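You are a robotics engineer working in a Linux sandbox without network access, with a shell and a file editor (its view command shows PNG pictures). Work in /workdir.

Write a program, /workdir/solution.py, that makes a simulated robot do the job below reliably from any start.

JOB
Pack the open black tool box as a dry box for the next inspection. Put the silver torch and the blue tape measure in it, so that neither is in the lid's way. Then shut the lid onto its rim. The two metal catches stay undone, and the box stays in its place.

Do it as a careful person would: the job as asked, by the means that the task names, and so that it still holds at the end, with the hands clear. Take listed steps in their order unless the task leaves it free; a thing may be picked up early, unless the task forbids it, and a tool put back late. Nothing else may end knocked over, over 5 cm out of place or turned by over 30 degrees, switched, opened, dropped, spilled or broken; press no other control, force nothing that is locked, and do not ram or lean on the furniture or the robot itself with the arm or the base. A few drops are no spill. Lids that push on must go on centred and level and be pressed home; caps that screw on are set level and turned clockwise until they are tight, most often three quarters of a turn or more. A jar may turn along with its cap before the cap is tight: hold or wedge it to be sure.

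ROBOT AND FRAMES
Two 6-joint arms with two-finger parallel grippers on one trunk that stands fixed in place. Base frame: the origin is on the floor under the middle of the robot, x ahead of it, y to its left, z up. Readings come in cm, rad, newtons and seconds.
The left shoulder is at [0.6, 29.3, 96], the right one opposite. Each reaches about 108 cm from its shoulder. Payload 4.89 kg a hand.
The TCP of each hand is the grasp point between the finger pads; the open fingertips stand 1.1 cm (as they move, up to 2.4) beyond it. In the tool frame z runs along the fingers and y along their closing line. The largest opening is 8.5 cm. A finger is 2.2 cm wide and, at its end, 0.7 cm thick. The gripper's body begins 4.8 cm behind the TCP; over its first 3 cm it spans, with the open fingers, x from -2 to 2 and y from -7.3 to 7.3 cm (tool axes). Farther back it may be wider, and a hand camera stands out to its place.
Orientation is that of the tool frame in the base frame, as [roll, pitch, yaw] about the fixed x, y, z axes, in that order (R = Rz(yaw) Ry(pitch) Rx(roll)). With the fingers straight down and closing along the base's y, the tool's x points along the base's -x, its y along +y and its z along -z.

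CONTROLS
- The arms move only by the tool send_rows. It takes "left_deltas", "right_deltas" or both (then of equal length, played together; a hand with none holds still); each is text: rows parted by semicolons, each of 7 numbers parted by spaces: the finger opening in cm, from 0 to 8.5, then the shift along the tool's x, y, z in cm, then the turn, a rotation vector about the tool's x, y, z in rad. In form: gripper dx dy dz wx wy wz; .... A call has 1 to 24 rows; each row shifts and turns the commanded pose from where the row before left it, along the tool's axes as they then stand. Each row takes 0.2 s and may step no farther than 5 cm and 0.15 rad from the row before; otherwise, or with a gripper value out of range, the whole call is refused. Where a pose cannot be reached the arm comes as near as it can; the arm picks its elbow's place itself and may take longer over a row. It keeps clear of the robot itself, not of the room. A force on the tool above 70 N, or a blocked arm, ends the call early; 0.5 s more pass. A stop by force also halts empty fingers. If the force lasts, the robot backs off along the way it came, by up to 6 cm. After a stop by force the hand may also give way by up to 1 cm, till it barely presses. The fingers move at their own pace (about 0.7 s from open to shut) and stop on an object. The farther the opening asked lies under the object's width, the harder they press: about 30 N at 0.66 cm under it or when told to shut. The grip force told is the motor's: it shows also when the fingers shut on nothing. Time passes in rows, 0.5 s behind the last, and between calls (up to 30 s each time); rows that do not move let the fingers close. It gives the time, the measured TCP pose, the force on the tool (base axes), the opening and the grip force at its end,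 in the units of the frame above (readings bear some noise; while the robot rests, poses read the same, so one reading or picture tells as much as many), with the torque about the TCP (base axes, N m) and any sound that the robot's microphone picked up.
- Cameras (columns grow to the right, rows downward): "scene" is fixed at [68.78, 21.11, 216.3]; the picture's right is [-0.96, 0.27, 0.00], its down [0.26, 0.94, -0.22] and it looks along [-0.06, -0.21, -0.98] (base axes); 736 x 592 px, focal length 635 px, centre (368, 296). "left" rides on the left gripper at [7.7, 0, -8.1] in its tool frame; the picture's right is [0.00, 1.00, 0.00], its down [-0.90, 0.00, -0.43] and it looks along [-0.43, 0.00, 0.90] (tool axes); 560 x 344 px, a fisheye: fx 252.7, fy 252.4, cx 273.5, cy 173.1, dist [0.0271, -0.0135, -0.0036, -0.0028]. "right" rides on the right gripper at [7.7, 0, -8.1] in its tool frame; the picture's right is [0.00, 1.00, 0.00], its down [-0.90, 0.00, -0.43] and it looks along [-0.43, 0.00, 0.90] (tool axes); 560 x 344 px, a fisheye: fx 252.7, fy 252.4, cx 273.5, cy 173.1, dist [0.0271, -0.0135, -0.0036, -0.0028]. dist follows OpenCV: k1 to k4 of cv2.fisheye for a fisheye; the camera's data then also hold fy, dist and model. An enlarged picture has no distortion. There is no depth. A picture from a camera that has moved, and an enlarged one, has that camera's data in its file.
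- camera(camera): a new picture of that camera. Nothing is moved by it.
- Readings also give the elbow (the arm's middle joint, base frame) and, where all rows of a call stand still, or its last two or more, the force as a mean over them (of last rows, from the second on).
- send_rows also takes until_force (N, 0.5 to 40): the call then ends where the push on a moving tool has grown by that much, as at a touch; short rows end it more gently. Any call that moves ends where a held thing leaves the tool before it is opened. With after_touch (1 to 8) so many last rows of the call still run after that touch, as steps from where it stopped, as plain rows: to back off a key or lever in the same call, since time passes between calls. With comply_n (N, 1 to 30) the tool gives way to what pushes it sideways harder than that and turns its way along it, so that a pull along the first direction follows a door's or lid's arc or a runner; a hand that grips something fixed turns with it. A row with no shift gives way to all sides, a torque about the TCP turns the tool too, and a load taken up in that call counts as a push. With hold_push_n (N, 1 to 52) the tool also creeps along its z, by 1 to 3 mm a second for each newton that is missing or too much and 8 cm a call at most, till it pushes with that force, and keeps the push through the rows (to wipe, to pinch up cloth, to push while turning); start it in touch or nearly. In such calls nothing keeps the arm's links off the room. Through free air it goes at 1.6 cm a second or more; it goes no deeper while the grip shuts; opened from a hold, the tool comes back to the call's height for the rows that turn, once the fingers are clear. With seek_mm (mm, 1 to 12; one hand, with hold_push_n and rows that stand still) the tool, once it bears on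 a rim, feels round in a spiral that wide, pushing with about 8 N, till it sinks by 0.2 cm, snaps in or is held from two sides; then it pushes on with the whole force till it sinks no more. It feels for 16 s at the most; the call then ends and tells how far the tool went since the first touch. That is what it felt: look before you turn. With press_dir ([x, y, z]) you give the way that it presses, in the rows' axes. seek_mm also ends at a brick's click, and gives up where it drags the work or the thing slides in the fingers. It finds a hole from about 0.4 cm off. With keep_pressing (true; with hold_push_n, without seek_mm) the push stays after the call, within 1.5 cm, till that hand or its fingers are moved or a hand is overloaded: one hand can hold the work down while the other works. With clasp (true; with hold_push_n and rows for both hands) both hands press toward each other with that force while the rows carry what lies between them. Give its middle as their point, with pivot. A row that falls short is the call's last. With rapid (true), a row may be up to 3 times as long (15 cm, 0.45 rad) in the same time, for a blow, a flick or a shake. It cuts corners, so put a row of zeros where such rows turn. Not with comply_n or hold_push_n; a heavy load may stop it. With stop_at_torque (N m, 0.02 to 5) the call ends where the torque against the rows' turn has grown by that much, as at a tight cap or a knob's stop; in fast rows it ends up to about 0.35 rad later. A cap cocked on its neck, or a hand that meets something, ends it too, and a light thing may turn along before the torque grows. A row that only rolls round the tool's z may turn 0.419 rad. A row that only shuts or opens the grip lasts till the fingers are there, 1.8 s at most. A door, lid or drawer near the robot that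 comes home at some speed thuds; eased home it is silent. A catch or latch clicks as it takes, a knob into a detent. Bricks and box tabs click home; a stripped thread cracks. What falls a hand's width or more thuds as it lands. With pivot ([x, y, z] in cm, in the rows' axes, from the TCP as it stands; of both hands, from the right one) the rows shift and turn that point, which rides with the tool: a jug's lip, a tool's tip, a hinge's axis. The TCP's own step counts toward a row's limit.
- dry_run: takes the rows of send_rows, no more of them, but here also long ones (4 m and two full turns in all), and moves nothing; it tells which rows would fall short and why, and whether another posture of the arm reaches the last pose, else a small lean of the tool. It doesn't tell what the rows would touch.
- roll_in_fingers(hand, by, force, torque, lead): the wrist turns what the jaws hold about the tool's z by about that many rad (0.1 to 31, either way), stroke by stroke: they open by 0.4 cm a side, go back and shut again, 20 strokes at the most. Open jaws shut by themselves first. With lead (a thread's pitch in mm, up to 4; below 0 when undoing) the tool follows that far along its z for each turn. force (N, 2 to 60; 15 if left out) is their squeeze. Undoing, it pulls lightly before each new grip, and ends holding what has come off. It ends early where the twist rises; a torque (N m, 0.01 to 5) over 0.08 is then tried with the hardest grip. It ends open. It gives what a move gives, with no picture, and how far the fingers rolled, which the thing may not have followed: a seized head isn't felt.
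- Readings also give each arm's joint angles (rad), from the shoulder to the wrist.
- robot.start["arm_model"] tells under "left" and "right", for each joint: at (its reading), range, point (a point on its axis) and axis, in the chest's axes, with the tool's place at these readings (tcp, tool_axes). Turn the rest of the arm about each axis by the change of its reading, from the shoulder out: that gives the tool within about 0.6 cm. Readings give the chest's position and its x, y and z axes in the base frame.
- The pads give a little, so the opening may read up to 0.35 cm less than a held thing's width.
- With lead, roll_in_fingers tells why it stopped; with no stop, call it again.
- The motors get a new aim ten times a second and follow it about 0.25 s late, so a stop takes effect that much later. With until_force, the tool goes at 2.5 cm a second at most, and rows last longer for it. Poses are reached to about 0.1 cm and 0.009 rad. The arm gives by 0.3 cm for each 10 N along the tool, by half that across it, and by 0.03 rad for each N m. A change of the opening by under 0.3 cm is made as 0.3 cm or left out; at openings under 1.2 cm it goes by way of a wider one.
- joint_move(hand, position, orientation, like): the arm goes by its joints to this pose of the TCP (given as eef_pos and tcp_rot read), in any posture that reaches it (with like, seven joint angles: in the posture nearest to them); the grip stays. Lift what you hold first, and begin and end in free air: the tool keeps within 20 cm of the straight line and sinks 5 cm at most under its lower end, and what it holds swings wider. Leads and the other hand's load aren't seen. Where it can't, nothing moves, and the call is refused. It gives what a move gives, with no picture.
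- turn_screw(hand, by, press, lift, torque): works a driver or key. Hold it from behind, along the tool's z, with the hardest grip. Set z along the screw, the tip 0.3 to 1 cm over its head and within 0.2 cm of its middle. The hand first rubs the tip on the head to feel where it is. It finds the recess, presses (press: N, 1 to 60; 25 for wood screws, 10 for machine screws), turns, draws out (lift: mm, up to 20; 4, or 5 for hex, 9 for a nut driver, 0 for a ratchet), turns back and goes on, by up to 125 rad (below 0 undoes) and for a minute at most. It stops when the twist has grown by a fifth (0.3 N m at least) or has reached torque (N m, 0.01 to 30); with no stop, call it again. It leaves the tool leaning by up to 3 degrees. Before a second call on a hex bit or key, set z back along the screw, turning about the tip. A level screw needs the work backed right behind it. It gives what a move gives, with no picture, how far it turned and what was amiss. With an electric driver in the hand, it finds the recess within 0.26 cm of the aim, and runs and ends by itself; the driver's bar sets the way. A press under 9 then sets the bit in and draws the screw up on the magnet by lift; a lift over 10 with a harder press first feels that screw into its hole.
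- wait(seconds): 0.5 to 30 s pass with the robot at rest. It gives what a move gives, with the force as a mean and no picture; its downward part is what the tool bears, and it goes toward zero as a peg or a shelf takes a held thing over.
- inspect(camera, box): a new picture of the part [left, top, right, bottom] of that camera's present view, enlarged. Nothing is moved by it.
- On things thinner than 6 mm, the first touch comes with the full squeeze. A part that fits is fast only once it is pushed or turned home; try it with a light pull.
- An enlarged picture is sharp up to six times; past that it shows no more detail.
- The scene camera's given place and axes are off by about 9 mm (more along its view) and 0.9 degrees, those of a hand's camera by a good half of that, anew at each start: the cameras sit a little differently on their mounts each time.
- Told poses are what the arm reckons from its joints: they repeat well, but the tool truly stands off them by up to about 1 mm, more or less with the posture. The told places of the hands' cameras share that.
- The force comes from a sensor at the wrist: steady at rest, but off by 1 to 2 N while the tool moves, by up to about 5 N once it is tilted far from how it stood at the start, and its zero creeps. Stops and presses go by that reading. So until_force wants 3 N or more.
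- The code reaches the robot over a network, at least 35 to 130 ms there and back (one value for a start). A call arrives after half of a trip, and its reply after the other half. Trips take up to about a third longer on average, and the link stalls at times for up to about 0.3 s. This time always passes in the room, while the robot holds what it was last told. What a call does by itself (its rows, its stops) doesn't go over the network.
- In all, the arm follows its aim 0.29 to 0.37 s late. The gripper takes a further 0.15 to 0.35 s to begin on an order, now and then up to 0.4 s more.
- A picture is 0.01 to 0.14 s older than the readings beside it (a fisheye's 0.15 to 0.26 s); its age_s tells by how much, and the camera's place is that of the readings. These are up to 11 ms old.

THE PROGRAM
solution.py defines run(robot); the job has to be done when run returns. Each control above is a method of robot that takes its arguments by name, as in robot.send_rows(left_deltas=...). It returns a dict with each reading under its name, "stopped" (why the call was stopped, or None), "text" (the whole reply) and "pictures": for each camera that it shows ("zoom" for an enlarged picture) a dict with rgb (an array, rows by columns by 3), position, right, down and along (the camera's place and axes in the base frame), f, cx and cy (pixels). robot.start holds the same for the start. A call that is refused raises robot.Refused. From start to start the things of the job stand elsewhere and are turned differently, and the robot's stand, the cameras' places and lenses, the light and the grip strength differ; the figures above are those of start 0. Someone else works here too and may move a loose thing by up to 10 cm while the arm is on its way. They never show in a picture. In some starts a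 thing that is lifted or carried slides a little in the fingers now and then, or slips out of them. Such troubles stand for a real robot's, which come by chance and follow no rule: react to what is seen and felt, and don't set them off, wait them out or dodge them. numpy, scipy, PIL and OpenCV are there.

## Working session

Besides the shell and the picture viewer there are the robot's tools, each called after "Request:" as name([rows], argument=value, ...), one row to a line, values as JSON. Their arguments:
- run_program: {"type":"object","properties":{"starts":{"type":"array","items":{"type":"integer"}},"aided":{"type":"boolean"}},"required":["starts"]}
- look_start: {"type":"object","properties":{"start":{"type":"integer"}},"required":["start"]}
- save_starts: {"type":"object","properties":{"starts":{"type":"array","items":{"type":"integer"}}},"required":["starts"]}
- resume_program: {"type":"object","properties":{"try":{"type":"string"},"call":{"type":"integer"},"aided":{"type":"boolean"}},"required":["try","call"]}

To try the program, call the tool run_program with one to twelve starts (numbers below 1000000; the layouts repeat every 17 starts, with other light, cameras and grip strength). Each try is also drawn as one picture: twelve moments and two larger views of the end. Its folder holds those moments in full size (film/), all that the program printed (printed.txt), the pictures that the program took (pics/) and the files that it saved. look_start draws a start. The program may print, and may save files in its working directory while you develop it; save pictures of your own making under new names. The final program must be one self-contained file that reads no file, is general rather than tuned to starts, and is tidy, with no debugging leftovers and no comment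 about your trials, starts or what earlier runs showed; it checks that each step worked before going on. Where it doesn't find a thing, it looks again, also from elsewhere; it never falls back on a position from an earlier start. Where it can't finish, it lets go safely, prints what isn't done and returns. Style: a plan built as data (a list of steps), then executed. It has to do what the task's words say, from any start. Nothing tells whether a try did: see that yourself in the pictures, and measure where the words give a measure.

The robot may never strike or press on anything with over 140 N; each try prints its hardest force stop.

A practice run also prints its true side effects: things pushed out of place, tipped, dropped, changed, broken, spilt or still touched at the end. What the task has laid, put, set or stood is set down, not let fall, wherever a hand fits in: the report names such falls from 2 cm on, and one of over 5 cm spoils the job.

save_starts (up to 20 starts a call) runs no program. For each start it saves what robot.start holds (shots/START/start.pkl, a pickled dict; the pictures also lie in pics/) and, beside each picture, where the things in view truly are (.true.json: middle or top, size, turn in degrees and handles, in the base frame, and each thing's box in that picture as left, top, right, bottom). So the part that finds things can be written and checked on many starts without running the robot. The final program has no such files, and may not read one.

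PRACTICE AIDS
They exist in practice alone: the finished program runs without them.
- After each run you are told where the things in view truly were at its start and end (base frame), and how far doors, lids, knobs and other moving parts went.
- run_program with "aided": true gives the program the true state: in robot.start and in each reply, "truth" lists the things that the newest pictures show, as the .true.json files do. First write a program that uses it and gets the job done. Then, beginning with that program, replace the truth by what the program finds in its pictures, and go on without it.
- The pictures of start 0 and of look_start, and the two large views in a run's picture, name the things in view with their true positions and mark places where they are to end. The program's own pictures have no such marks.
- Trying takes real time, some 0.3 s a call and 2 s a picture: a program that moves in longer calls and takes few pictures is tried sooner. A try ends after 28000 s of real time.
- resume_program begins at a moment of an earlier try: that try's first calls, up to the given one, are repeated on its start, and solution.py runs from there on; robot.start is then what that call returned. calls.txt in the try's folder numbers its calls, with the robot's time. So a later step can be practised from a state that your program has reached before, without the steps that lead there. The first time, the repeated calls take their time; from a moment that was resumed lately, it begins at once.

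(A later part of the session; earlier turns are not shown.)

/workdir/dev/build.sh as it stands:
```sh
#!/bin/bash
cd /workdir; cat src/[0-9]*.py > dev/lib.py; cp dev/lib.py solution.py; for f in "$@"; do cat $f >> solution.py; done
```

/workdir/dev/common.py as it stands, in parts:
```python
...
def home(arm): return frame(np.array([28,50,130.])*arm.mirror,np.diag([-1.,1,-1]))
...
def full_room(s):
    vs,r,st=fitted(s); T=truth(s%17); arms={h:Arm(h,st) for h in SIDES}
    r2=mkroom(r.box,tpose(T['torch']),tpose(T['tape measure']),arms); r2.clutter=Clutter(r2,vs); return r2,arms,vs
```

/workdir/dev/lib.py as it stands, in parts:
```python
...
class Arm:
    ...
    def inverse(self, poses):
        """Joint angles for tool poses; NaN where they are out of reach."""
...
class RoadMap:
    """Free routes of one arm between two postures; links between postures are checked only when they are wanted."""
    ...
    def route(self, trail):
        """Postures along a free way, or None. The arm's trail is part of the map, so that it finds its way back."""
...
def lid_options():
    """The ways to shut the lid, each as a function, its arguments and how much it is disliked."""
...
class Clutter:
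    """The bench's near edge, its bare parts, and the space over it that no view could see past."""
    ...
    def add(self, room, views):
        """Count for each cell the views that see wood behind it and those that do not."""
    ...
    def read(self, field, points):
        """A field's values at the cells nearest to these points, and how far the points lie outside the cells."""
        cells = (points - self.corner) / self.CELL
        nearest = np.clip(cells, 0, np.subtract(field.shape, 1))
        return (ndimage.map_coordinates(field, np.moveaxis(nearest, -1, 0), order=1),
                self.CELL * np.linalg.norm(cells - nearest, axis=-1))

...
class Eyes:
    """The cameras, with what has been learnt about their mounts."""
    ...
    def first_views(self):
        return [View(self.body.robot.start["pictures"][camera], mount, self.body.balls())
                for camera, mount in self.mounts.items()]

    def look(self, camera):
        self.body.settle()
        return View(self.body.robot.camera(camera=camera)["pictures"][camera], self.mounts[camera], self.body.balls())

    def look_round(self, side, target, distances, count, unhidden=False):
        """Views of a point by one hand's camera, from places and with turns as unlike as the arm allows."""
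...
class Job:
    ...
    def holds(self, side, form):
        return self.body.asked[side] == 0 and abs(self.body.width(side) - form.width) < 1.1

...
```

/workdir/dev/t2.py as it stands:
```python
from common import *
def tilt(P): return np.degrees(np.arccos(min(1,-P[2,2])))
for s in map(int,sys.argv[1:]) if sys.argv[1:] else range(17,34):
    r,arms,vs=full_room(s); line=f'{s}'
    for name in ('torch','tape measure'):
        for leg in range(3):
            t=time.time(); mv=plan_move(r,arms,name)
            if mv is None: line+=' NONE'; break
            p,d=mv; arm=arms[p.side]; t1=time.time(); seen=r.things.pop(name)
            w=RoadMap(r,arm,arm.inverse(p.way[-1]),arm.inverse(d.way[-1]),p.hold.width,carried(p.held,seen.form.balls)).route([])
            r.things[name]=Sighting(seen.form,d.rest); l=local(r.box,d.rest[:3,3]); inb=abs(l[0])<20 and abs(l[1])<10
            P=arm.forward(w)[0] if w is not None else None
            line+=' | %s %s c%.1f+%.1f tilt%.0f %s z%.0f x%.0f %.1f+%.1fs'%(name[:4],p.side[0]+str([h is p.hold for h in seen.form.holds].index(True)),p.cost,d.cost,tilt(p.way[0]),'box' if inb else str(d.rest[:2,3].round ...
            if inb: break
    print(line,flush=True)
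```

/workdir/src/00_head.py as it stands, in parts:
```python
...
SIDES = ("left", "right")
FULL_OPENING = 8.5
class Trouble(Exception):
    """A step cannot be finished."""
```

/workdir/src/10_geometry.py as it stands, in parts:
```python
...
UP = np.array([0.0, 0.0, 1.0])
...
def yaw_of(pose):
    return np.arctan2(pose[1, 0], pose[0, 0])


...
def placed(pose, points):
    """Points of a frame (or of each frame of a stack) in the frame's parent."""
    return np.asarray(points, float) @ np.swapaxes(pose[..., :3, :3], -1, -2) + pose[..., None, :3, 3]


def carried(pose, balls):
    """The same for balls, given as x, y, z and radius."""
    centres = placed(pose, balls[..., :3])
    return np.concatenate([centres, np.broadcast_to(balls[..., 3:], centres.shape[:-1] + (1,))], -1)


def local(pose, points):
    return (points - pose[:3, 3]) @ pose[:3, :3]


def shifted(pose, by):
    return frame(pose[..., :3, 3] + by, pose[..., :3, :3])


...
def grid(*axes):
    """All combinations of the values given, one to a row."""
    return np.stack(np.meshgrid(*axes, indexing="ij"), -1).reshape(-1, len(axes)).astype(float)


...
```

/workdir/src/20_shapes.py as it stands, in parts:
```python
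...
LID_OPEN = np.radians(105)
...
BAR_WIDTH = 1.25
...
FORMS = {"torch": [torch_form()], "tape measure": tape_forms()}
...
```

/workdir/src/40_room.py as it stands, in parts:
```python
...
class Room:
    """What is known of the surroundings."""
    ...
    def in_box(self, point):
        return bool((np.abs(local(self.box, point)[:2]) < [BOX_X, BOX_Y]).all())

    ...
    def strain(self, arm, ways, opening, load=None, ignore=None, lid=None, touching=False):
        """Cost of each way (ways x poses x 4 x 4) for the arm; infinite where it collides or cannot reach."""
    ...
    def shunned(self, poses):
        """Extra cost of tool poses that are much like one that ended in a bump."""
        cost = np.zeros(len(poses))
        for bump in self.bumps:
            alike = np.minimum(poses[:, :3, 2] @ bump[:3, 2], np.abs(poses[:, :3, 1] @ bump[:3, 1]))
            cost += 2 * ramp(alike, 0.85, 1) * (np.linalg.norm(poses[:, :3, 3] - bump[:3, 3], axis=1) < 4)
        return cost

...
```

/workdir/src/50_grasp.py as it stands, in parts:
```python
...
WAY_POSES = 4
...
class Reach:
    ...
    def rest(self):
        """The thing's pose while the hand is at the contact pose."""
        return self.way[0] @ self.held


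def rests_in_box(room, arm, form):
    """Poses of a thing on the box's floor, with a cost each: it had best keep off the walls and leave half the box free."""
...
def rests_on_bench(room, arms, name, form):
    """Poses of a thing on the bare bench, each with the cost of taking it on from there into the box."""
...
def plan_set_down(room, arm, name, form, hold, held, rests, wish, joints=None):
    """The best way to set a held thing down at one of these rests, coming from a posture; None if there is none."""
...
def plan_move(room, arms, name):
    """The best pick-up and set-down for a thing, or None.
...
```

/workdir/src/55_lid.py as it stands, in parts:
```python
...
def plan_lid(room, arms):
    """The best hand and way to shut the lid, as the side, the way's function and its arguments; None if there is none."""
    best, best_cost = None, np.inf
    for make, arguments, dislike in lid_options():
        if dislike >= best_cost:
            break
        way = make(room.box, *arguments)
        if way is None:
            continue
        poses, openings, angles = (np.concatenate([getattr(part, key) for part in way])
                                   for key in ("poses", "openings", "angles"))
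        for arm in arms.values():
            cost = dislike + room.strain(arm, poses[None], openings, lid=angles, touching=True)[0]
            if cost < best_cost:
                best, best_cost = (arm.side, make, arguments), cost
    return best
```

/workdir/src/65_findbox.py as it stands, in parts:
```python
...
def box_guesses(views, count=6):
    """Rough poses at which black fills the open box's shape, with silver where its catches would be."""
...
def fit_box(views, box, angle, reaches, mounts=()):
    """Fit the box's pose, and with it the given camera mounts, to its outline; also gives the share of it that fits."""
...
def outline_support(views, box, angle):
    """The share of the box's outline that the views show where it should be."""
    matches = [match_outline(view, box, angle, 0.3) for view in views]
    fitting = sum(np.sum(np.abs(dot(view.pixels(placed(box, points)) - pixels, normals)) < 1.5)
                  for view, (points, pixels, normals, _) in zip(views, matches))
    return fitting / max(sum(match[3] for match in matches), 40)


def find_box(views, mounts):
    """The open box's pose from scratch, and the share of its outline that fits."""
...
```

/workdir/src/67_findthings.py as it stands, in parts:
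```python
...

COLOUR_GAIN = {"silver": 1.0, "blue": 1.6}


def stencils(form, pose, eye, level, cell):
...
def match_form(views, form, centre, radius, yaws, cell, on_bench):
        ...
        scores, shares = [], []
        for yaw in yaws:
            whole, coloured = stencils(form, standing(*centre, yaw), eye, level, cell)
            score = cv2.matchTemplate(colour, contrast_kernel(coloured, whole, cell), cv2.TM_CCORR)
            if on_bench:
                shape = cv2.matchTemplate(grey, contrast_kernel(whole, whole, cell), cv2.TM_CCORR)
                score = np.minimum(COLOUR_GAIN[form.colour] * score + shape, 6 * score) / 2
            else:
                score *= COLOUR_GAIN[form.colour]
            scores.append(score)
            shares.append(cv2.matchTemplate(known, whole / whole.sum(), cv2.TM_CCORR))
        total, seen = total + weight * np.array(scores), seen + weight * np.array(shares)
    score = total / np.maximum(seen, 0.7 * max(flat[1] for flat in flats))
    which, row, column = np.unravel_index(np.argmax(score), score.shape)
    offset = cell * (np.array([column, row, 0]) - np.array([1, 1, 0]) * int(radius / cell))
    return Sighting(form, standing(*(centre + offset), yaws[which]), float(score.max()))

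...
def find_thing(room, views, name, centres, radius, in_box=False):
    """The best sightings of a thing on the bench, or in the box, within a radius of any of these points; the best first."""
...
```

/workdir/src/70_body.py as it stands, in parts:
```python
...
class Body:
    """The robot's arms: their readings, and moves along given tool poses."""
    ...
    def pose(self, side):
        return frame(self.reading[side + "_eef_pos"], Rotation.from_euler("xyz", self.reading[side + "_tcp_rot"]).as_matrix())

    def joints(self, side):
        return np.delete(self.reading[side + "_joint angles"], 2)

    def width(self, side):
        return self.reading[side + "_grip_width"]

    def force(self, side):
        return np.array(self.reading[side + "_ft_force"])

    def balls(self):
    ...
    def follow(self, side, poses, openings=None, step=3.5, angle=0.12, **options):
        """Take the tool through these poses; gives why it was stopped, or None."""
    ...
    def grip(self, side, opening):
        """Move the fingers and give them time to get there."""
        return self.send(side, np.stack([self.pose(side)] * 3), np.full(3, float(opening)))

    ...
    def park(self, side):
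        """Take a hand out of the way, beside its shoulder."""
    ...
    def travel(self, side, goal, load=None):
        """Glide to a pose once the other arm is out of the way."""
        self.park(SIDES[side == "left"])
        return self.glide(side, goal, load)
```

```bash
cd /workdir; python3 - <<'E'
def sub(f,a,b,c=1):
    s=open(f).read(); assert a in s,(f,a); open(f,'w').write(s.replace(a,b) if c==0 else s.replace(a,b,c))
sub('src/67_findthings.py','score *= COLOUR_GAIN[form.colour]','score *= IN_BOX_GAIN * COLOUR_GAIN[form.colour]')
sub('src/67_findthings.py','''"blue": 1.6}
''','''"blue": 1.6}
IN_BOX_GAIN = 1.5     # nothing else in the box could be taken for one of the things
''')
f='src/55_lid.py'
sub(f,'''"""The best hand and way to shut the lid, as the side, the way's function and its arguments; None if there is none."""''','''"""The best hand and way to shut the lid, as the side and a list of stretches; None if there is none."""''')
sub(f,'''        for arm in arms.values():
            cost = dislike + room.strain''','''        dislike += room.shunned(way[0].poses[-1:])[0]
        for arm in arms.values():
            cost = dislike + room.strain''')
sub(f,'(arm.side, make, arguments), cost','(arm.side, way), cost')
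open('src/65_findbox.py','a').write('''def measure_lid(views, box):
    """The lid's angle, the box's pose and the share of the outline that fits, for the angle that fits best."""
    fits = [(angle, *fit_box(views, box, angle, (2, 1, 0.5, 0.3))) for angle in (*np.radians([0, 5, 10, 18]), LID_OPEN)]
    return max(fits, key=lambda fit: fit[2])


''')
E
cat > src/80_job.py <<'E'
# ---------------------------------------------------------------- the job

BENCH_TILES = grid([56, 82], [-52, -26, 0, 26, 52])
SEARCH_ROUNDS = ([], [(62, -35), (62, 35)], [(70, -55), (70, -15), (70, 15), (70, 55)])     # where the hands go to look
BOX_FITS = 0.5     # share of the box's outline that has to be found in the pictures
TOUCH = 8          # newtons
LID_PACES = {"reach": dict(step=1.0, until_force=TOUCH), "hook": dict(step=0.4, until_force=25),
             "swing": dict(step=0.8, angle=0.05, until_force=25), "land": dict(step=0.15, until_force=TOUCH),
             "leave": dict(step=1.0)}


def nearer_side(point):
    return SIDES[int(point[1] < 0)]


class Job:
    """The steps of the job, with all that is known of the scene."""

    def __init__(self, robot):
        self.room = Room()
        self.body = Body(robot, self.room)
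        self.eyes = Eyes(self.body)
        self.survey = []     # the views from which the box was measured
        self.laid = set()    # the things that a hand has set down in the box

    def clear_hands(self):
        for side in SIDES:
            self.body.park(side)

    # ---- the box

    def measure_box(self):
        """Find the box from afar, then fit it and the cameras' mounts to views from several sides."""
        room, eyes = self.room, self.eyes
        views = eyes.first_views()
        room.box, support = find_box(views, eyes.mounts.values())
        self.clear_hands()
        views.append(eyes.look("scene"))
        for distances in ([40, 48], [56, 62]):
            if support < BOX_FITS + 0.1:
                views += [view for side in SIDES for view in eyes.look_round(side, np.array([70, 0, room.bench]), [68], 2)]
                room.box, support = find_box(views, eyes.mounts.values())
            if support >= BOX_FITS:
                for side in SIDES:
                    views += eyes.look_round(side, placed(room.box, [[0, 3, 10]])[0], distances, 3)
                room.box, support = fit_box(views, room.box, LID_OPEN, (2, 1.2, 0.6, 0.3, 0.3), eyes.mounts.values())
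            if support >= BOX_FITS:
                self.survey = views
                return
        raise Trouble("the open box was not found")

    def box_has_moved(self, *cameras):
        """Whether fresh views show the open box off its known place; if so, the new place is noted."""
        room, views = self.room, [self.eyes.look(camera) for camera in cameras]
        here = outline_support(views, room.box, LID_OPEN)
        box, there = fit_box(views, room.box, LID_OPEN, (2, 1, 0.5, 0.3))
        if max(here, there) < BOX_FITS:
            box, there = max((fit_box(views, guess, LID_OPEN, (4, 3, 2, 1, 0.5)) for guess in [box] + box_guesses(views)),
                             key=lambda fit: fit[1])
        if there < max(here + 0.15, BOX_FITS) or np.abs(placed(box - room.box, [[20, 0, 0], [-20, 0, 0]])).max() < 0.4:
            return False
        room.box = box
        print("The box has been moved.")
        return True

    # ---- finding the things

    def find_things(self):
        close = [view for name in FORMS for view in self.locate(name, self.survey)]
        self.room.clutter = Clutter(self.room, self.survey + close)

    def locate(self, name, views):
        """Find a thing on the bench or in the box, and make sure of it from near by; gives the near views."""
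        room, eyes = self.room, self.eyes
        room.things.pop(name, None)
        for stations in SEARCH_ROUNDS:
            if stations:
                views = [view for x, y in stations
                         for view in eyes.look_round(nearer_side([x, y]), np.array([x, y, room.bench]), [40, 48], 2)]
            candidates = find_thing(room, views, name, BENCH_TILES, 14, False)
            candidates += find_thing(room, views, name, placed(room.box, [[-9, 0, 0], [9, 0, 0]]), 12, True)
            tried = []
            for seen in sorted(candidates, key=lambda seen: -seen.score):
                if seen.score < 0.5 * seen.form.sure or any(np.linalg.norm(seen.place - place) < 8 for place in tried):
                    continue
                tried.append(seen.place)
                close = eyes.look_round(nearer_side(seen.place), seen.place + 2 * UP, [25, 32, 40], 2, True)
                if any(self.sight(name, view, seen.place) for view in reversed(close)):
                    return close
        raise Trouble(f"the {name} was not found")

    def spot(self, name, view, near):
        """The best match for a thing round about a place."""
        return find_thing(self.room, [view], name, [near], 13, self.room.in_box(near))[0]

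    def sight(self, name, view, near):
        """Whether this view shows a thing near a place for sure; if so, its pose is noted."""
        seen = self.spot(name, view, near)
        if not seen.sure or self.room.in_box(seen.place) != self.room.in_box(near):
            return False
        self.room.things[name] = seen
        return True

    def search_again(self, name):
        self.clear_hands()
        self.box_has_moved("scene")
        self.room.clutter.add(self.room, self.locate(name, [self.eyes.look("scene")]))

    # ---- packing

    def is_packed(self, name):
        return name in self.laid and self.room.in_box(self.room.things[name].place)

    def pack_next(self):
        """Put one more thing into the box; the one on its open side goes first, which makes room there."""
        room = self.room
        waiting = sorted((name for name in FORMS if not self.is_packed(name)),
                         key=lambda name: local(room.box, room.things[name].place)[1])
        if not waiting:
            return
        for _ in range(12):
            name = waiting[0]
            move = plan_move(room, self.body.arms, name)
            if move is None and room.in_box(room.things[name].place):
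                self.laid.add(name)     # it has slipped into the box, to where no hand fits in
            elif move is None or not self.move_thing(name, *move):
                self.search_again(name)
            if self.is_packed(name):
                return
            if move is None:
                waiting.reverse()
        raise Trouble(f"no way was found to bring the {name} into the box")

    def move_thing(self, name, pick, drop):
        """One go at a planned move; gives whether it is known afterwards where the thing is."""
        body, room, side = self.body, self.room, pick.side
        planned = room.things[name]
        if body.travel(side, pick.way[-1]) or body.follow(side, pick.way[:WAY_POSES - 1:-1], pick.opening, until_force=TOUCH):
            room.bumps.append(pick.way[0])
            self.back_out(pick)
            return False
        seen = self.spot(name, self.eyes.look(side), planned.place)
        off = np.linalg.norm(seen.place - planned.place)
        as_planned = off < 1.5 and seen.score > 0.5 * seen.form.sure
        if seen.sure:
            room.things[name] = seen
            way = seen.pose @ np.linalg.inv(planned.pose) @ pick.way
            as_planned = (off < 1.5 and seen.form is planned.form and np.cos(yaw_of(seen.pose) - yaw_of(planned.pose)) > 0.985
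                          and room.strain(body.arms[side], way[None], pick.opening, ignore=name)[0] < pick.cost + 0.7)
            pick.way = way if as_planned else pick.way
        if as_planned and self.take(name, pick):
            return self.deliver(name, pick, drop)
        self.back_out(pick)
        return seen.sure and not as_planned

    def back_out(self, reach):
        """If the hand is on this way, open it and take it back along the way to free air."""
        body, side = self.body, reach.side
        distance = np.linalg.norm(reach.way[:, :3, 3] - body.pose(side)[:3, 3], axis=1)
        if distance.min() < 5:
            if body.asked[side] < reach.opening:
                body.grip(side, reach.opening)
            body.follow(side, reach.way[min(distance.argmin() + 1, len(distance) - 1):], step=1.5)

    def take(self, name, pick):
        """Go round the thing with the fingers, see that it is still there, and grip it; gives whether it is held."""
        body, side, planned = self.body, pick.side, self.room.things[name]
        if body.follow(side, pick.way[WAY_POSES::-1], until_force=TOUCH):
            self.room.bumps.append(pick.way[0])
            return False
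        seen = self.spot(name, self.eyes.look(side), planned.place)
        if seen.sure and np.linalg.norm(seen.place - planned.place) > 2.2:
            return False
        body.grip(side, 0)
        return body.holds(side, pick.hold.width)

    def deliver(self, name, pick, drop):
        """Carry the gripped thing to its rest and set it down; gives whether it was then seen there."""
        body, room, side = self.body, self.room, pick.side
        form = room.things.pop(name).form
        load, for_box = carried(pick.held, form.balls), room.in_box(drop.rest[:3, 3])
        self.laid.discard(name)
        body.follow(side, pick.way[1:], step=1.2)
        for tries_left in range(5, -1, -1):
            if not body.holds(side, pick.hold.width):
                break
            if not body.travel(side, drop.way[-1], load) and not self.box_has_moved(side, "scene") and self.set_down(drop):
                if room.in_box(drop.rest[:3, 3]):
                    self.laid.add(name)
                self.back_out(drop)
                return self.sight(name, self.eyes.look(side), drop.rest[:3, 3])
            arm = body.arms[side]
            rests = rests_in_box(room, arm, form) if for_box else rests_on_bench(room, body.arms, name, form)
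            drop = plan_set_down(room, arm, name, form, pick.hold, pick.held, *rests, body.joints(side))
            if drop is None or tries_left < 3:
                drop = pick     # back to where it was taken
        if body.holds(side, pick.hold.width):
            raise Trouble(f"the {name} could not be set down")
        print(f"The {name} has slipped out of the fingers.")
        body.grip(side, pick.opening)
        return False

    def set_down(self, drop):
        """Lower the held thing till it bears on the ground; gives whether it does, and else goes up again."""
        body, side, contact = self.body, drop.side, drop.way[0]
        body.follow(side, np.concatenate([drop.way[:0:-1], shifted(contact, np.outer([0.9, -1.5], UP))]), step=0.5, until_force=11)
        off = body.pose(side)[:3, 3] - contact[:3, 3]
        if body.holds(side, drop.hold.width):
            if np.linalg.norm(off) < 2.5:
                return True
            self.room.bumps.append(contact)
        body.follow(side, drop.way[drop.way[:, 2, 3] >= min(contact[2, 3] + off[2], drop.way[-1, 2, 3])], step=1.5)
        return False

    def check_contents(self):
        """See from above that both things lie on the box's floor, well under its rim; pack again what does not."""
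        for _ in range(3):
            missed = [name for name in FORMS if not self.lies_on_floor(name)]
            if not missed:
                return
            for name in missed:
                self.search_again(name)
            for _ in missed:
                self.pack_next()
        raise Trouble(f"the {missed[0]} is not seen on the box's floor")

    def lies_on_floor(self, name):
        place = self.room.things[name].place
        views = self.eyes.look_round(nearer_side(place), place + 2 * UP, [32, 40], 1, True)
        return any(self.sight(name, view, place) for view in views) and self.is_packed(name)

    # ---- the lid

    def shut_lid(self):
        """Ease the lid down and see that it lies on the rim; if it still stands open, try another way."""
        body, room, eyes = self.body, self.room, self.eyes
        for _ in range(6):
            plan = plan_lid(room, body.arms)
            if plan is None:
                raise Trouble("neither arm has a free way to shut the lid")
            side, way = plan
            if body.travel(side, way[0].poses[0]):
                room.bumps.append(way[0].poses[-1])
                self.clear_hands()
                continue
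            if self.box_has_moved(side, "scene") or not self.lead_lid(side, way):
                if measure_lid([eyes.look(side), eyes.look("scene")], room.box)[0] == LID_OPEN:
                    continue
            room.lid = LID_OPEN if measure_lid([eyes.look(side), eyes.look("scene")], room.box)[0] == LID_OPEN else 0.0
            views = eyes.look_round(side, placed(room.box, [[0, -4, 12]])[0], [40, 48], 2)
            room.lid, room.box, support = measure_lid(views + [eyes.look("scene")], room.box)
            if room.lid == 0 and support > 0.7 * BOX_FITS:
                return
            if room.lid < LID_OPEN:
                raise Trouble("the lid is not seen to lie on its rim")
            room.bumps.append(way[0].poses[-1])
        raise Trouble("the lid still stands open")

    def lead_lid(self, side, way):
        """Go along a way that shuts the lid; gives whether the hand got to its end, and else takes it back."""
        body, offset = self.body, np.zeros(3)
        for number, stretch in enumerate(way):
            if stretch.kind in LID_PACES:
                amiss = body.follow(side, shifted(stretch.poses, offset), stretch.openings, **LID_PACES[stretch.kind])
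            else:
                amiss = body.grip(side, stretch.openings[-1])
            if stretch.kind == "pinch":
                amiss = not body.holds(side, BAR_WIDTH)
            elif stretch.kind == "reach":
                amiss = self.box_has_moved(side, "scene") or amiss
            elif stretch.kind == "land":
                offset = body.pose(side)[:3, 3] - stretch.poses[-1, :3, 3]
            if amiss and stretch.angles[-1] > 0:
                self.room.bumps.append(way[0].poses[-1])
                self.retrace(side, way[:number + 1])
                return False
        return True

    def retrace(self, side, way):
        """Go back along these stretches, from wherever the hand has got to in the last."""
        body = self.body
        for stretch in reversed(way):
            reached = np.linalg.norm(stretch.poses[:, :3, 3] - body.pose(side)[:3, 3], axis=1).argmin()
            if stretch.kind in LID_PACES:
                body.follow(side, stretch.poses[reached::-1], stretch.openings[reached::-1], step=0.8, angle=0.05)
            else:
                body.grip(side, stretch.openings[0])

    def let_go(self):
        """Lower whatever a hand still holds till it bears on something, open that hand, and take both clear."""
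        body = self.body
        for side in SIDES:
            if body.asked[side] == 0 and body.width(side) > 0.5:
                above = body.pose(side)
                if not body.follow(side, shifted(above, (self.room.bench - above[2, 3]) * UP), step=0.5, until_force=TOUCH):
                    return
                body.grip(side, min(body.width(side) + 1.8, FULL_OPENING))
                body.follow(side, above, step=1.5)
        self.clear_hands()


PLAN = [
    ("find and measure the open box", Job.measure_box),
    ("find the torch and the tape measure", Job.find_things),
    ("put the first of the two into the box", Job.pack_next),
    ("put the second into the box", Job.pack_next),
    ("see that both lie inside, under the rim", Job.check_contents),
    ("shut the lid onto its rim", Job.shut_lid),
    ("take the hands clear", Job.clear_hands),
]


def run(robot):
    job = Job(robot)
    for number, (label, step) in enumerate(PLAN):
        try:
            step(job)
        except (Trouble, robot.Refused) as trouble:
            print(f"Stopped: {trouble}. Not done: " + "; ".join(label for label, _ in PLAN[number:]) + ".")
            try:
                job.let_go()
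            except (Trouble, robot.Refused) as further:
                print(f"The hands are not clear: {further}.")
            return
        print(f"Done: {label}.")
E
python3 - <<'E'
def sub(f,a,b,c=1):
    s=open(f).read(); assert a in s,(f,a); open(f,'w').write(s.replace(a,b,c))
f='/workdir/src/70_body.py'
sub(f,'''    def force(self, side):
        return np.array(self.reading[side + "_ft_force"])
''','''    def holds(self, side, width):
        """Whether the fingers press on something about this wide."""
        return self.asked[side] == 0 and abs(self.width(side) - width) < 0.45 + 0.12 * width
''')
sub('/workdir/src/80_job.py','''            if self.box_has_moved(side, "scene") or not self.lead_lid(side, way):
                if measure_lid([eyes.look(side), eyes.look("scene")], room.box)[0] == LID_OPEN:
                    continue
            room.lid = LID_OPEN if measure_lid([eyes.look(side), eyes.look("scene")], room.box)[0] == LID_OPEN else 0.0
''','''            if self.box_has_moved(side, "scene"):
                continue
            self.lead_lid(side, way)
            room.lid = measure_lid([eyes.look(side), eyes.look("scene")], room.box)[0]
''')
sub('/workdir/src/80_job.py','''; gives whether the hand got to its end, and else takes it back."""''','''; if something is amiss before the lid is down, take the hand back."""''')
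sub('/workdir/src/80_job.py','''                self.room.bumps.append(way[0].poses[-1])
                self.retrace(side, way[:number + 1])
                return False
        return True
''','''                self.retrace(side, way[:number + 1])
                return
''')
E
cat > dev/hook.py <<'E'


# ---- dev hook
import pickle as _pickle, time as _time, traceback as _tb
class _Spy:
    def __init__(s, robot):
        s._r = robot; s.start = robot.start; s.Refused = robot.Refused; s.log = []
    def __getattr__(s, name):
        f = getattr(s._r, name)
        def call(**kw):
            r = f(**kw); s.log.append((name, kw, r))
            if r.get('stopped') and 'as much as was asked' not in r['stopped']: _say('[stopped]', r['stopped'][:90])
            for l in r.get('text', '').split('\n'):
                if 'heard' in l or 'out of reach' in l: _say('[!]', l[:170])
            return r
        return call
_spy = None; _lines = []
def _say(*a): _lines.append(' '.join(str(x) for x in ('#%d' % len(_spy.log),) + a))
def _wrap(owner, name, tell):
    f = owner[name] if isinstance(owner, dict) else getattr(owner, name)
    def g(*a, **k):
        r = f(*a, **k)
        try: t = tell(r, *a, **k)
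        except Exception as e: t = 'tell failed %r' % e
        if t: _say(name, t)
        return r
    if isinstance(owner, dict): owner[name] = g
    else: setattr(owner, name, g)
def _lidnow(b): return [t.get('now') for t in b.reading.get('truth', []) if t['name'] == 'tool box lid']
_wrap(Job, 'spot', lambda r, s, name, v, near: '%s %s yaw %.0f form %d off %.1f score %.2f' % (name[:4], r.place.round(1), np.degrees(yaw_of(r.pose)), [f is r.form for f in FORMS[name]].index(True), np.linalg.norm(r.place - near), r.score))
_wrap(Job, 'measure_box', lambda r, s: '%s %.1f %.2f' % (s.room.box[:3, 3].round(2), np.degrees(yaw_of(s.room.box)), outline_support(s.survey, s.room.box, LID_OPEN)))
_wrap(Job, 'take', lambda r, s, name, p: '%s width %.2f' % (r, s.body.width(p.side)))
_wrap(Job, 'set_down', lambda r, s, d: '%s off %s' % (r, (s.body.pose(d.side) - d.way[0])[:3, 3].round(2)))
_wrap(globals(), 'plan_move', lambda r, room, arms, name: '%s NONE' % name if r is None else '%s %s hold %d cost %.2f+%.2f to %s' % (name[:4], r[0].side, [h is r[0].hold for h in room.things[name].form.holds].index(True), r[0].cost, r[1].cost, r[1].rest[:3, 3].round(1)))
_wrap(globals(), 'plan_lid', lambda r, *a: 'NONE' if r is None else '%s %s' % (r[0], r[1][1].kind))
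_wrap(globals(), 'measure_lid', lambda r, v, box: '%.0f shift %s support %.2f' % (np.degrees(r[0]), (r[1] - box)[:2, 3].round(2), r[2]))
_wrap(Body, 'glide', lambda r, *a, **k: r)
_inlid = [False]
_wrap(Body, 'follow', lambda r, s, side, *a, **k: ('%s F %s w %.2f lid %s' % (r and r[:18], s.reading[side + '_ft_force'], s.width(side), _lidnow(s))) if _inlid[0] or (r and k.get('until_force') == TOUCH) else None)
_lead = Job.lead_lid
def _lead2(s, *a):
    _inlid[0] = True; _lead(s, *a); _inlid[0] = False
Job.lead_lid = _lead2
PLAN[0] = (PLAN[0][0], Job.measure_box)
_run = run
def run(robot):
    global _spy
    np.set_printoptions(precision=2, suppress=True, linewidth=160)
    _spy = _Spy(robot); t = _time.process_time(); _lines.clear()
    globals()['print'] = lambda *a: _say(*a)
    try: _run(_spy)
    except Exception: _say(_tb.format_exc())
    del globals()['print']
    open('trace.txt', 'w').write('\n'.join(_lines) + '\n')
    print('\n'.join(l for l in _lines if any(k in l for k in ('[', 'glide', 'Stopped', 'slipped', 'moved', 'Traceback', 'False', 'NONE')) and not any(k in l for k in ('spot', 'measure_box', 'set_down True', 'follow None')) and ('plan_move' not in l or 'NONE' in l))[-900:])
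    print('cpu %.1f' % (_time.process_time() - t), _lines[-1])
    _pickle.dump((robot.start, _spy.log), open('log.pkl', 'wb'))
E
dev/build.sh dev/hook.py; cd dev; python3 t2.py 2>&1 | cut -c1-260
```

```text
17 | torc r0 c0.0+0.3 tilt0 box z21 x16 0.6+0.1s | tape l0 c0.0+0.3 tilt0 box z22 x4 0.6+0.1s
18 | torc r0 c0.0+0.4 tilt0 box z21 x13 0.6+0.1s | tape l0 c0.0+0.7 tilt15 [ 62. -28.] z44 x8 13.0+0.5s | tape r0 c0.0+0.3 tilt0 box z23 x11 0.7+0.1s
19 | torc r0 c0.0+0.5 tilt0 box z22 x10 0.6+0.1s | tape l0 c0.0+0.2 tilt15 box z22 x10 0.6+0.1s
20 | torc r0 c0.2+0.4 tilt18 box z22 x6 0.8+0.1s | tape l0 c0.0+0.2 tilt15 box z21 x15 0.5+0.1s
21 NONE | tape l0 c0.0+0.3 tilt0 box z20 x5 0.5+0.1s
22 | torc r0 c0.5+0.4 tilt20 box z21 x13 0.6+0.1s | tape l0 c0.3+0.6 tilt31 [ 62. -32.] z46 x7 12.4+0.7s | tape r0 c0.0+0.3 tilt0 box z21 x10 0.7+0.1s
23 | torc r0 c0.0+0.3 tilt0 box z21 x18 0.5+0.1s | tape l0 c1.1+0.4 tilt31 box z28 x14 0.3+0.3s
24 | torc r0 c0.1+2.5 tilt30 box z23 x9 2.5+0.1s | tape l1 c0.8+0.5 tilt30 box z21 x18 0.3+0.1s
25 | torc r0 c0.0+0.5 tilt0 box z22 x9 0.5+0.1s | tape l0 c0.0+0.3 tilt0 box z29 x4 0.7+0.2s
26 | torc r0 c0.6+0.8 tilt31 [65. 28.] z41 x-2 5.5+1.5s | torc l0 c0.0+0.4 tilt0 box z21 x9 0.8+0.1s | tape l0 c0.0+0.3 tilt15 box z21 x22 0.6+0.1s
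27 | torc r0 c0.0+0.5 tilt10 box z21 x8 2.0+0.1s | tape l0 c0.0+0.2 tilt15 box z21 x10 0.9+0.1s
28 | torc r0 c0.0+0.3 tilt0 box z24 x6 0.8+0.3s | tape l0 c0.1+0.3 tilt15 box z21 x19 0.8+0.1s
29 | torc r0 c0.0+0.4 tilt0 box z21 x13 0.6+0.2s | tape l0 c0.2+0.2 tilt17 box z21 x13 0.7+0.1s
30 | torc r0 c0.0+0.4 tilt0 box z21 x11 0.6+0.1s | tape l0 c0.0+0.2 tilt0 box z21 x15 0.7+0.1s
31 | torc r0 c0.0+0.4 tilt0 box z22 x15 0.5+0.1s | tape l0 c0.0+0.2 tilt15 box z21 x8 0.7+0.1s
32 | torc r0 c0.3+0.3 tilt18 box z21 x20 0.4+0.1s | tape l0 c0.0+0.3 tilt0 box z23 x8 0.7+0.1s
33 | torc r0 c0.1+0.4 tilt10 box z21 x13 0.7+0.1s | tape l0 c0.1+0.5 tilt30 [ 62. -28.] z51 x7 13.9+1.0s | tape r0 c0.0+0.3 tilt15 box z22 x11 0.9+0.1s
```

```bash
cd /workdir/dev; cat > t20.py <<'E'
from common import *
import lib
opts=lid_options()
for s in map(int,sys.argv[1:]) if sys.argv[1:] else range(17,34):
    r,arms,vs=full_room(s); r.things={}
    t=time.time(); p=plan_lid(r,arms); t1=time.time()
    if p is None: print(s,'NONE'); continue
    side,way=p; a=arms[side]
    args=[(np.degrees(o[1][:4]).round(),o[1][4:],round(o[2],2)) for o in opts if (w:=o[0](r.box,*o[1])) is not None and len(w)==len(way) and w[1].kind==way[1].kind and all(x.poses.shape==y.poses.shape and np.allclose(x.poses,y.poses) for x,y in zip(w,way))][0]
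    poses,op,an=(np.concatenate([getattr(x,k) for x in way]) for k in ('poses','openings','angles'))
    c=r.strain(a,poses[None],op,lid=an,touching=True)[0]
    w=RoadMap(r,a,a.inverse(home(a)),a.inverse(way[0].poses[0]),6).route([])
    print(s,s%17,'yaw %.0f'%np.degrees(yaw_of(r.box)),side,way[1].kind,args,'strain %.2f'%c,'%.1fs'%(t1-t),None if w is None else len(w),flush=True)
E
python3 t20.py
```

```text
17 0 yaw -88 right hook (array([  0.,   0.,  62., -22.]), (), np.float64(0.42)) strain 0.00 0.3s 119
18 1 yaw -14 right hook (array([  0.,   0.,  55., -32.]), (), np.float64(0.37)) strain 0.03 0.4s 105
19 2 yaw -103 left hook (array([  0.,   0.,  55., -22.]), (), np.float64(0.34)) strain 0.00 0.2s 113
20 3 yaw -90 left hook (array([  0.,   0.,  55., -22.]), (), np.float64(0.34)) strain 0.00 0.2s 116
21 4 yaw -174 left hook (array([ 15., 180.,  45., -32.]), (), np.float64(0.41)) strain 0.07 0.7s 112
22 5 yaw 8 right hook (array([  0.,   0.,  62., -22.]), (), np.float64(0.42)) strain 0.07 0.7s 112
23 6 yaw -73 left hook (array([-15.,   0.,  55., -22.]), (), np.float64(0.42)) strain 0.02 0.4s 116
24 7 yaw 97 left pinch (array([20.,  0., 15.,  0.]), (np.float64(-2.5),), np.float64(0.19)) strain 0.17 0.6s 156
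25 8 yaw -40 right hook (array([  0.,   0.,  55., -22.]), (), np.float64(0.34)) strain 0.04 0.3s 118
26 9 yaw 177 right pinch (array([  0., 180.,  15.,  15.]), (np.float64(2.5),), np.float64(0.04)) strain 0.21 0.2s 76
27 10 yaw 87 left pinch (array([20.,  0., 30., 30.]), (np.float64(-2.5),), np.float64(0.2)) strain 0.17 0.6s 152
28 11 yaw -121 left hook (array([  0.,   0.,  55., -22.]), (), np.float64(0.34)) strain 0.00 0.2s 117
29 12 yaw -86 left hook (array([  0.,   0.,  45., -32.]), (), np.float64(0.33)) strain 0.03 0.3s 105
30 13 yaw -96 left hook (array([  0.,   0.,  62., -22.]), (), np.float64(0.42)) strain 0.00 0.4s 120
31 14 yaw -75 left hook (array([-15.,   0.,  55., -22.]), (), np.float64(0.42)) strain 0.00 0.4s 108
32 15 yaw -94 left hook (array([-15.,   0.,  62., -22.]), (), np.float64(0.5)) strain 0.02 0.5s 113
33 16 yaw -7 left pinch (array([ 0.,  0., 15.,  0.]), (np.float64(-2.5),), np.float64(0.15)) strain 0.08 0.2s 92
```

Request:
run_program(starts=[41,43,44,50], aided=true)

```text
start 41: the program ran to its end; ended at 477 s after 218 calls; force stops 0; side effects: none; picture: runs/016_start41/film.png
truly, at the start (base frame, cm): torch middle [62.7, -29.6, 95.2], turned 161.0 degrees; tool box middle [75.0, 10.3, 99.1], turned 96.0 degrees; tape measure middle [76.8, 43.7, 96.3], turned 13.0 degrees; tool box lid middle [57.1, 8.3, 114.8], turned to 105.0 degrees (shut 0.0, open 105.0)
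truly, at the end (base frame, cm): tool box middle [74.9, 10.4, 99.1], turned 96.0 degrees; tool box lid middle [74.8, 10.4, 109.8], turned to -0.0 degrees (shut 0.0, open 105.0)
truly, parts that move: tool box lid turns from 0 (shut) to 105 (open) degrees: 105 at the start, -0 to 105 on the way, -0 at the end; right tool box catch turns from 0 (shut) to 90 (open) degrees: 90 at the start, 90 to 90 on the way, 90 at the end; left tool box catch turns from 0 (shut) to 90 (open) degrees: 90 at the start, 90 to 90 on the way, 90 at the end; kitchen scale tare button slides from 0 (shut) to 2 (open) mm: -0 at the start, -0 to -0 on the way, -0 at the end; long carton flap turns from 0 (shut) to 150 (open) degrees: 104.9 at the start, 104.9 to 104.9 on the way, 104.9 at the end; meter power button slides from 0 (shut) to 2 (open) mm: -0 at the start, -0 to -0 on the way, -0 at the end; recorder power button slides from 0 (shut) to 2 (open) mm: -0 at the start, -0 to -0 on the way, -0 at the end; camera box inner flap turns from 0 (shut) to 150 (open) degrees: 93 at the start, 93 to 93 on the way, 93 at the end
#60 plan_move torch NONE
#71 plan_move torch NONE
#82 plan_move torch NONE
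#93 plan_move torch NONE
#104 plan_move torch NONE
#115 plan_move torch NONE
#126 plan_move torch NONE
#137 plan_move torch NONE
#148 plan_move torch NONE
#208 measure_lid 0 shift [-0.11  0.13] support 1.00
#217 measure_lid 0 shift [-0.14  0.07] support 0.99
cpu 66.9 #218 Done: take the hands clear.

start 43: the program ran to its end; ended at 337 s after 144 calls; force stops 0; side effects: none; picture: runs/016_start43/film.png
truly, at the start (base frame, cm): torch middle [59.9, -29.0, 95.2], turned 19.0 degrees; tool box middle [68.4, -7.6, 99.1], turned 177.0 degrees; tape measure middle [76.8, 16.7, 96.3], turned -58.0 degrees; tool box lid middle [67.4, -25.6, 114.8], turned to 105.0 degrees (shut 0.0, open 105.0); right tool box catch middle [58.0, 6.1, 101.4], turned to 90.0 degrees (shut 0.0, open 90.0)
truly, at the end (base frame, cm): torch middle [74.3, -8.3, 95.6], turned -5.0 degrees; tool box middle [68.4, -7.7, 99.1], turned 177.0 degrees; tape measure middle [59.2, -9.4, 96.7], turned -63.0 degrees; tool box lid middle [68.4, -7.7, 109.8], turned to -0.0 degrees (shut 0.0, open 105.0)
truly, parts that move: tool box lid turns from 0 (shut) to 105 (open) degrees: 105 at the start, -0 to 105 on the way, -0 at the end; right tool box catch turns from 0 (shut) to 90 (open) degrees: 90 at the start, 90 to 90 on the way, 90 at the end; left tool box catch turns from 0 (shut) to 90 (open) degrees: 90 at the start, 90 to 90 on the way, 90 at the end; kitchen scale tare button slides from 0 (shut) to 2 (open) mm: -0 at the start, -0 to -0 on the way, -0 at the end; recorder power button slides from 0 (shut) to 2 (open) mm: -0 at the start, -0 to -0 on the way, -0 at the end; camera box dust flap turns from 0 (shut) to 140 (open) degrees: 88.8 at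 the start, 88.8 to 88.8 on the way, 88.8 at the end; camera box inner flap turns from 0 (shut) to 150 (open) degrees: 93 at the start, 93 to 93 on the way, 93 at the end; long carton flap turns from 0 (shut) to 150 (open) degrees: 104.9 at the start, 104.9 to 104.9 on the way, 104.9 at the end
#134 measure_lid 0 shift [-0.1  -0.08] support 0.58
#143 measure_lid 0 shift [-0.07 -0.05] support 0.77
cpu 27.0 #144 Done: take the hands clear.

start 44: the program ran to its end; ended at 289 s after 134 calls; force stops 0; side effects: none; picture: runs/016_start44/film.png
truly, at the start (base frame, cm): torch middle [66.8, -40.9, 95.2], turned 105.0 degrees; tool box middle [61.2, 10.3, 99.1], turned 87.0 degrees; tape measure middle [66.2, 39.1, 96.3], turned -152.0 degrees; tool box lid middle [43.3, 11.1, 114.8], turned to 105.0 degrees (shut 0.0, open 105.0)
truly, at the end (base frame, cm): tool box middle [60.9, 10.4, 99.1], turned 87.0 degrees; tool box lid middle [60.8, 10.4, 109.8], turned to -0.0 degrees (shut 0.0, open 105.0)
truly, parts that move: tool box lid turns from 0 (shut) to 105 (open) degrees: 105 at the start, -0 to 105 on the way, -0 at the end; left tool box catch turns from 0 (shut) to 90 (open) degrees: 90 at the start, 90 to 90 on the way, 90 at the end; right tool box catch turns from 0 (shut) to 90 (open) degrees: 90 at the start, 90 to 90 on the way, 90 at the end; kitchen scale tare button slides from 0 (shut) to 2 (open) mm: -0 at the start, -0 to -0 on the way, -0 at the end; camera box dust flap turns from 0 (shut) to 140 (open) degrees: 88.8 at the start, 88.8 to 88.8 on the way, 88.8 at the end; recorder power button slides from 0 (shut) to 2 (open) mm: -0 at the start, -0 to -0 on the way, -0 at the end; record button slides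 from 0 (shut) to 2 (open) mm: -0 at the start, -0 to -0 on the way, -0 at the end; stop button slides from 0 (shut) to 2 (open) mm: -0 at the start, -0 to -0 on the way, -0 at the end
#44 follow stopped in row 4 ( F [0.7, -0.3, 0.7] w 5.63 lid [105.0]
#44 take False width 5.63
#117 follow stopped in row 19  F [0.3, 0.5, 0.6] w 1.36 lid [-0.0]
#123 measure_lid 0 shift [-0.28  0.09] support 0.54
#132 measure_lid 0 shift [-0.3   0.17] support 0.70
cpu 24.8 #134 Done: take the hands clear.

start 50: the program ran to its end; ended at 354 s after 145 calls; force stops 0; side effects: none; picture: runs/016_start50/film.png
truly, at the start (base frame, cm): torch middle [72.7, -29.2, 95.2], turned 81.0 degrees; tool box middle [67.8, 2.9, 99.1], turned -7.0 degrees; tape measure middle [74.0, 29.6, 96.3], turned 139.0 degrees; tool box lid middle [70.0, 20.7, 114.8], turned to 105.0 degrees (shut 0.0, open 105.0); left tool box catch middle [55.0, -8.7, 101.4], turned to 90.0 degrees (shut 0.0, open 90.0)
truly, at the end (base frame, cm): tool box middle [67.8, 3.0, 99.1], turned -7.0 degrees; tool box lid middle [67.8, 3.0, 109.8], turned to -0.0 degrees (shut 0.0, open 105.0)
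truly, parts that move: tool box lid turns from 0 (shut) to 105 (open) degrees: 105 at the start, -0 to 105 on the way, -0 at the end; left tool box catch turns from 0 (shut) to 90 (open) degrees: 90 at the start, 90 to 90 on the way, 90 at the end; right tool box catch turns from 0 (shut) to 90 (open) degrees: 90 at the start, 90 to 90 on the way, 90 at the end; kitchen scale tare button slides from 0 (shut) to 2 (open) mm: -0 at the start, -0 to -0 on the way, -0 at the end; camera box dust flap turns from 0 (shut) to 140 (open) degrees: 88.8 at the start, 88.8 to 88.8 on the way, 88.8 at the end; recorder power button slides from 0 (shut) to 2 (open) mm: -0 at the start, -0 to -0 on the way, -0 at the end; camera box inner flap turns from 0 (shut) to 150 (open) degrees: 93 at the start, 93 to 93 on the way, 93 at the end; camera box end flap turns from 0 (shut) to 160 (open) degrees: 90 at the start, 90 to 90 on the way, 90 at the end
#134 measure_lid 0 shift [-0.06  0.07] support 1.00
#143 measure_lid 0 shift [-0.05  0.02] support 0.87
cpu 33.6 #145 Done: take the hands clear.
```

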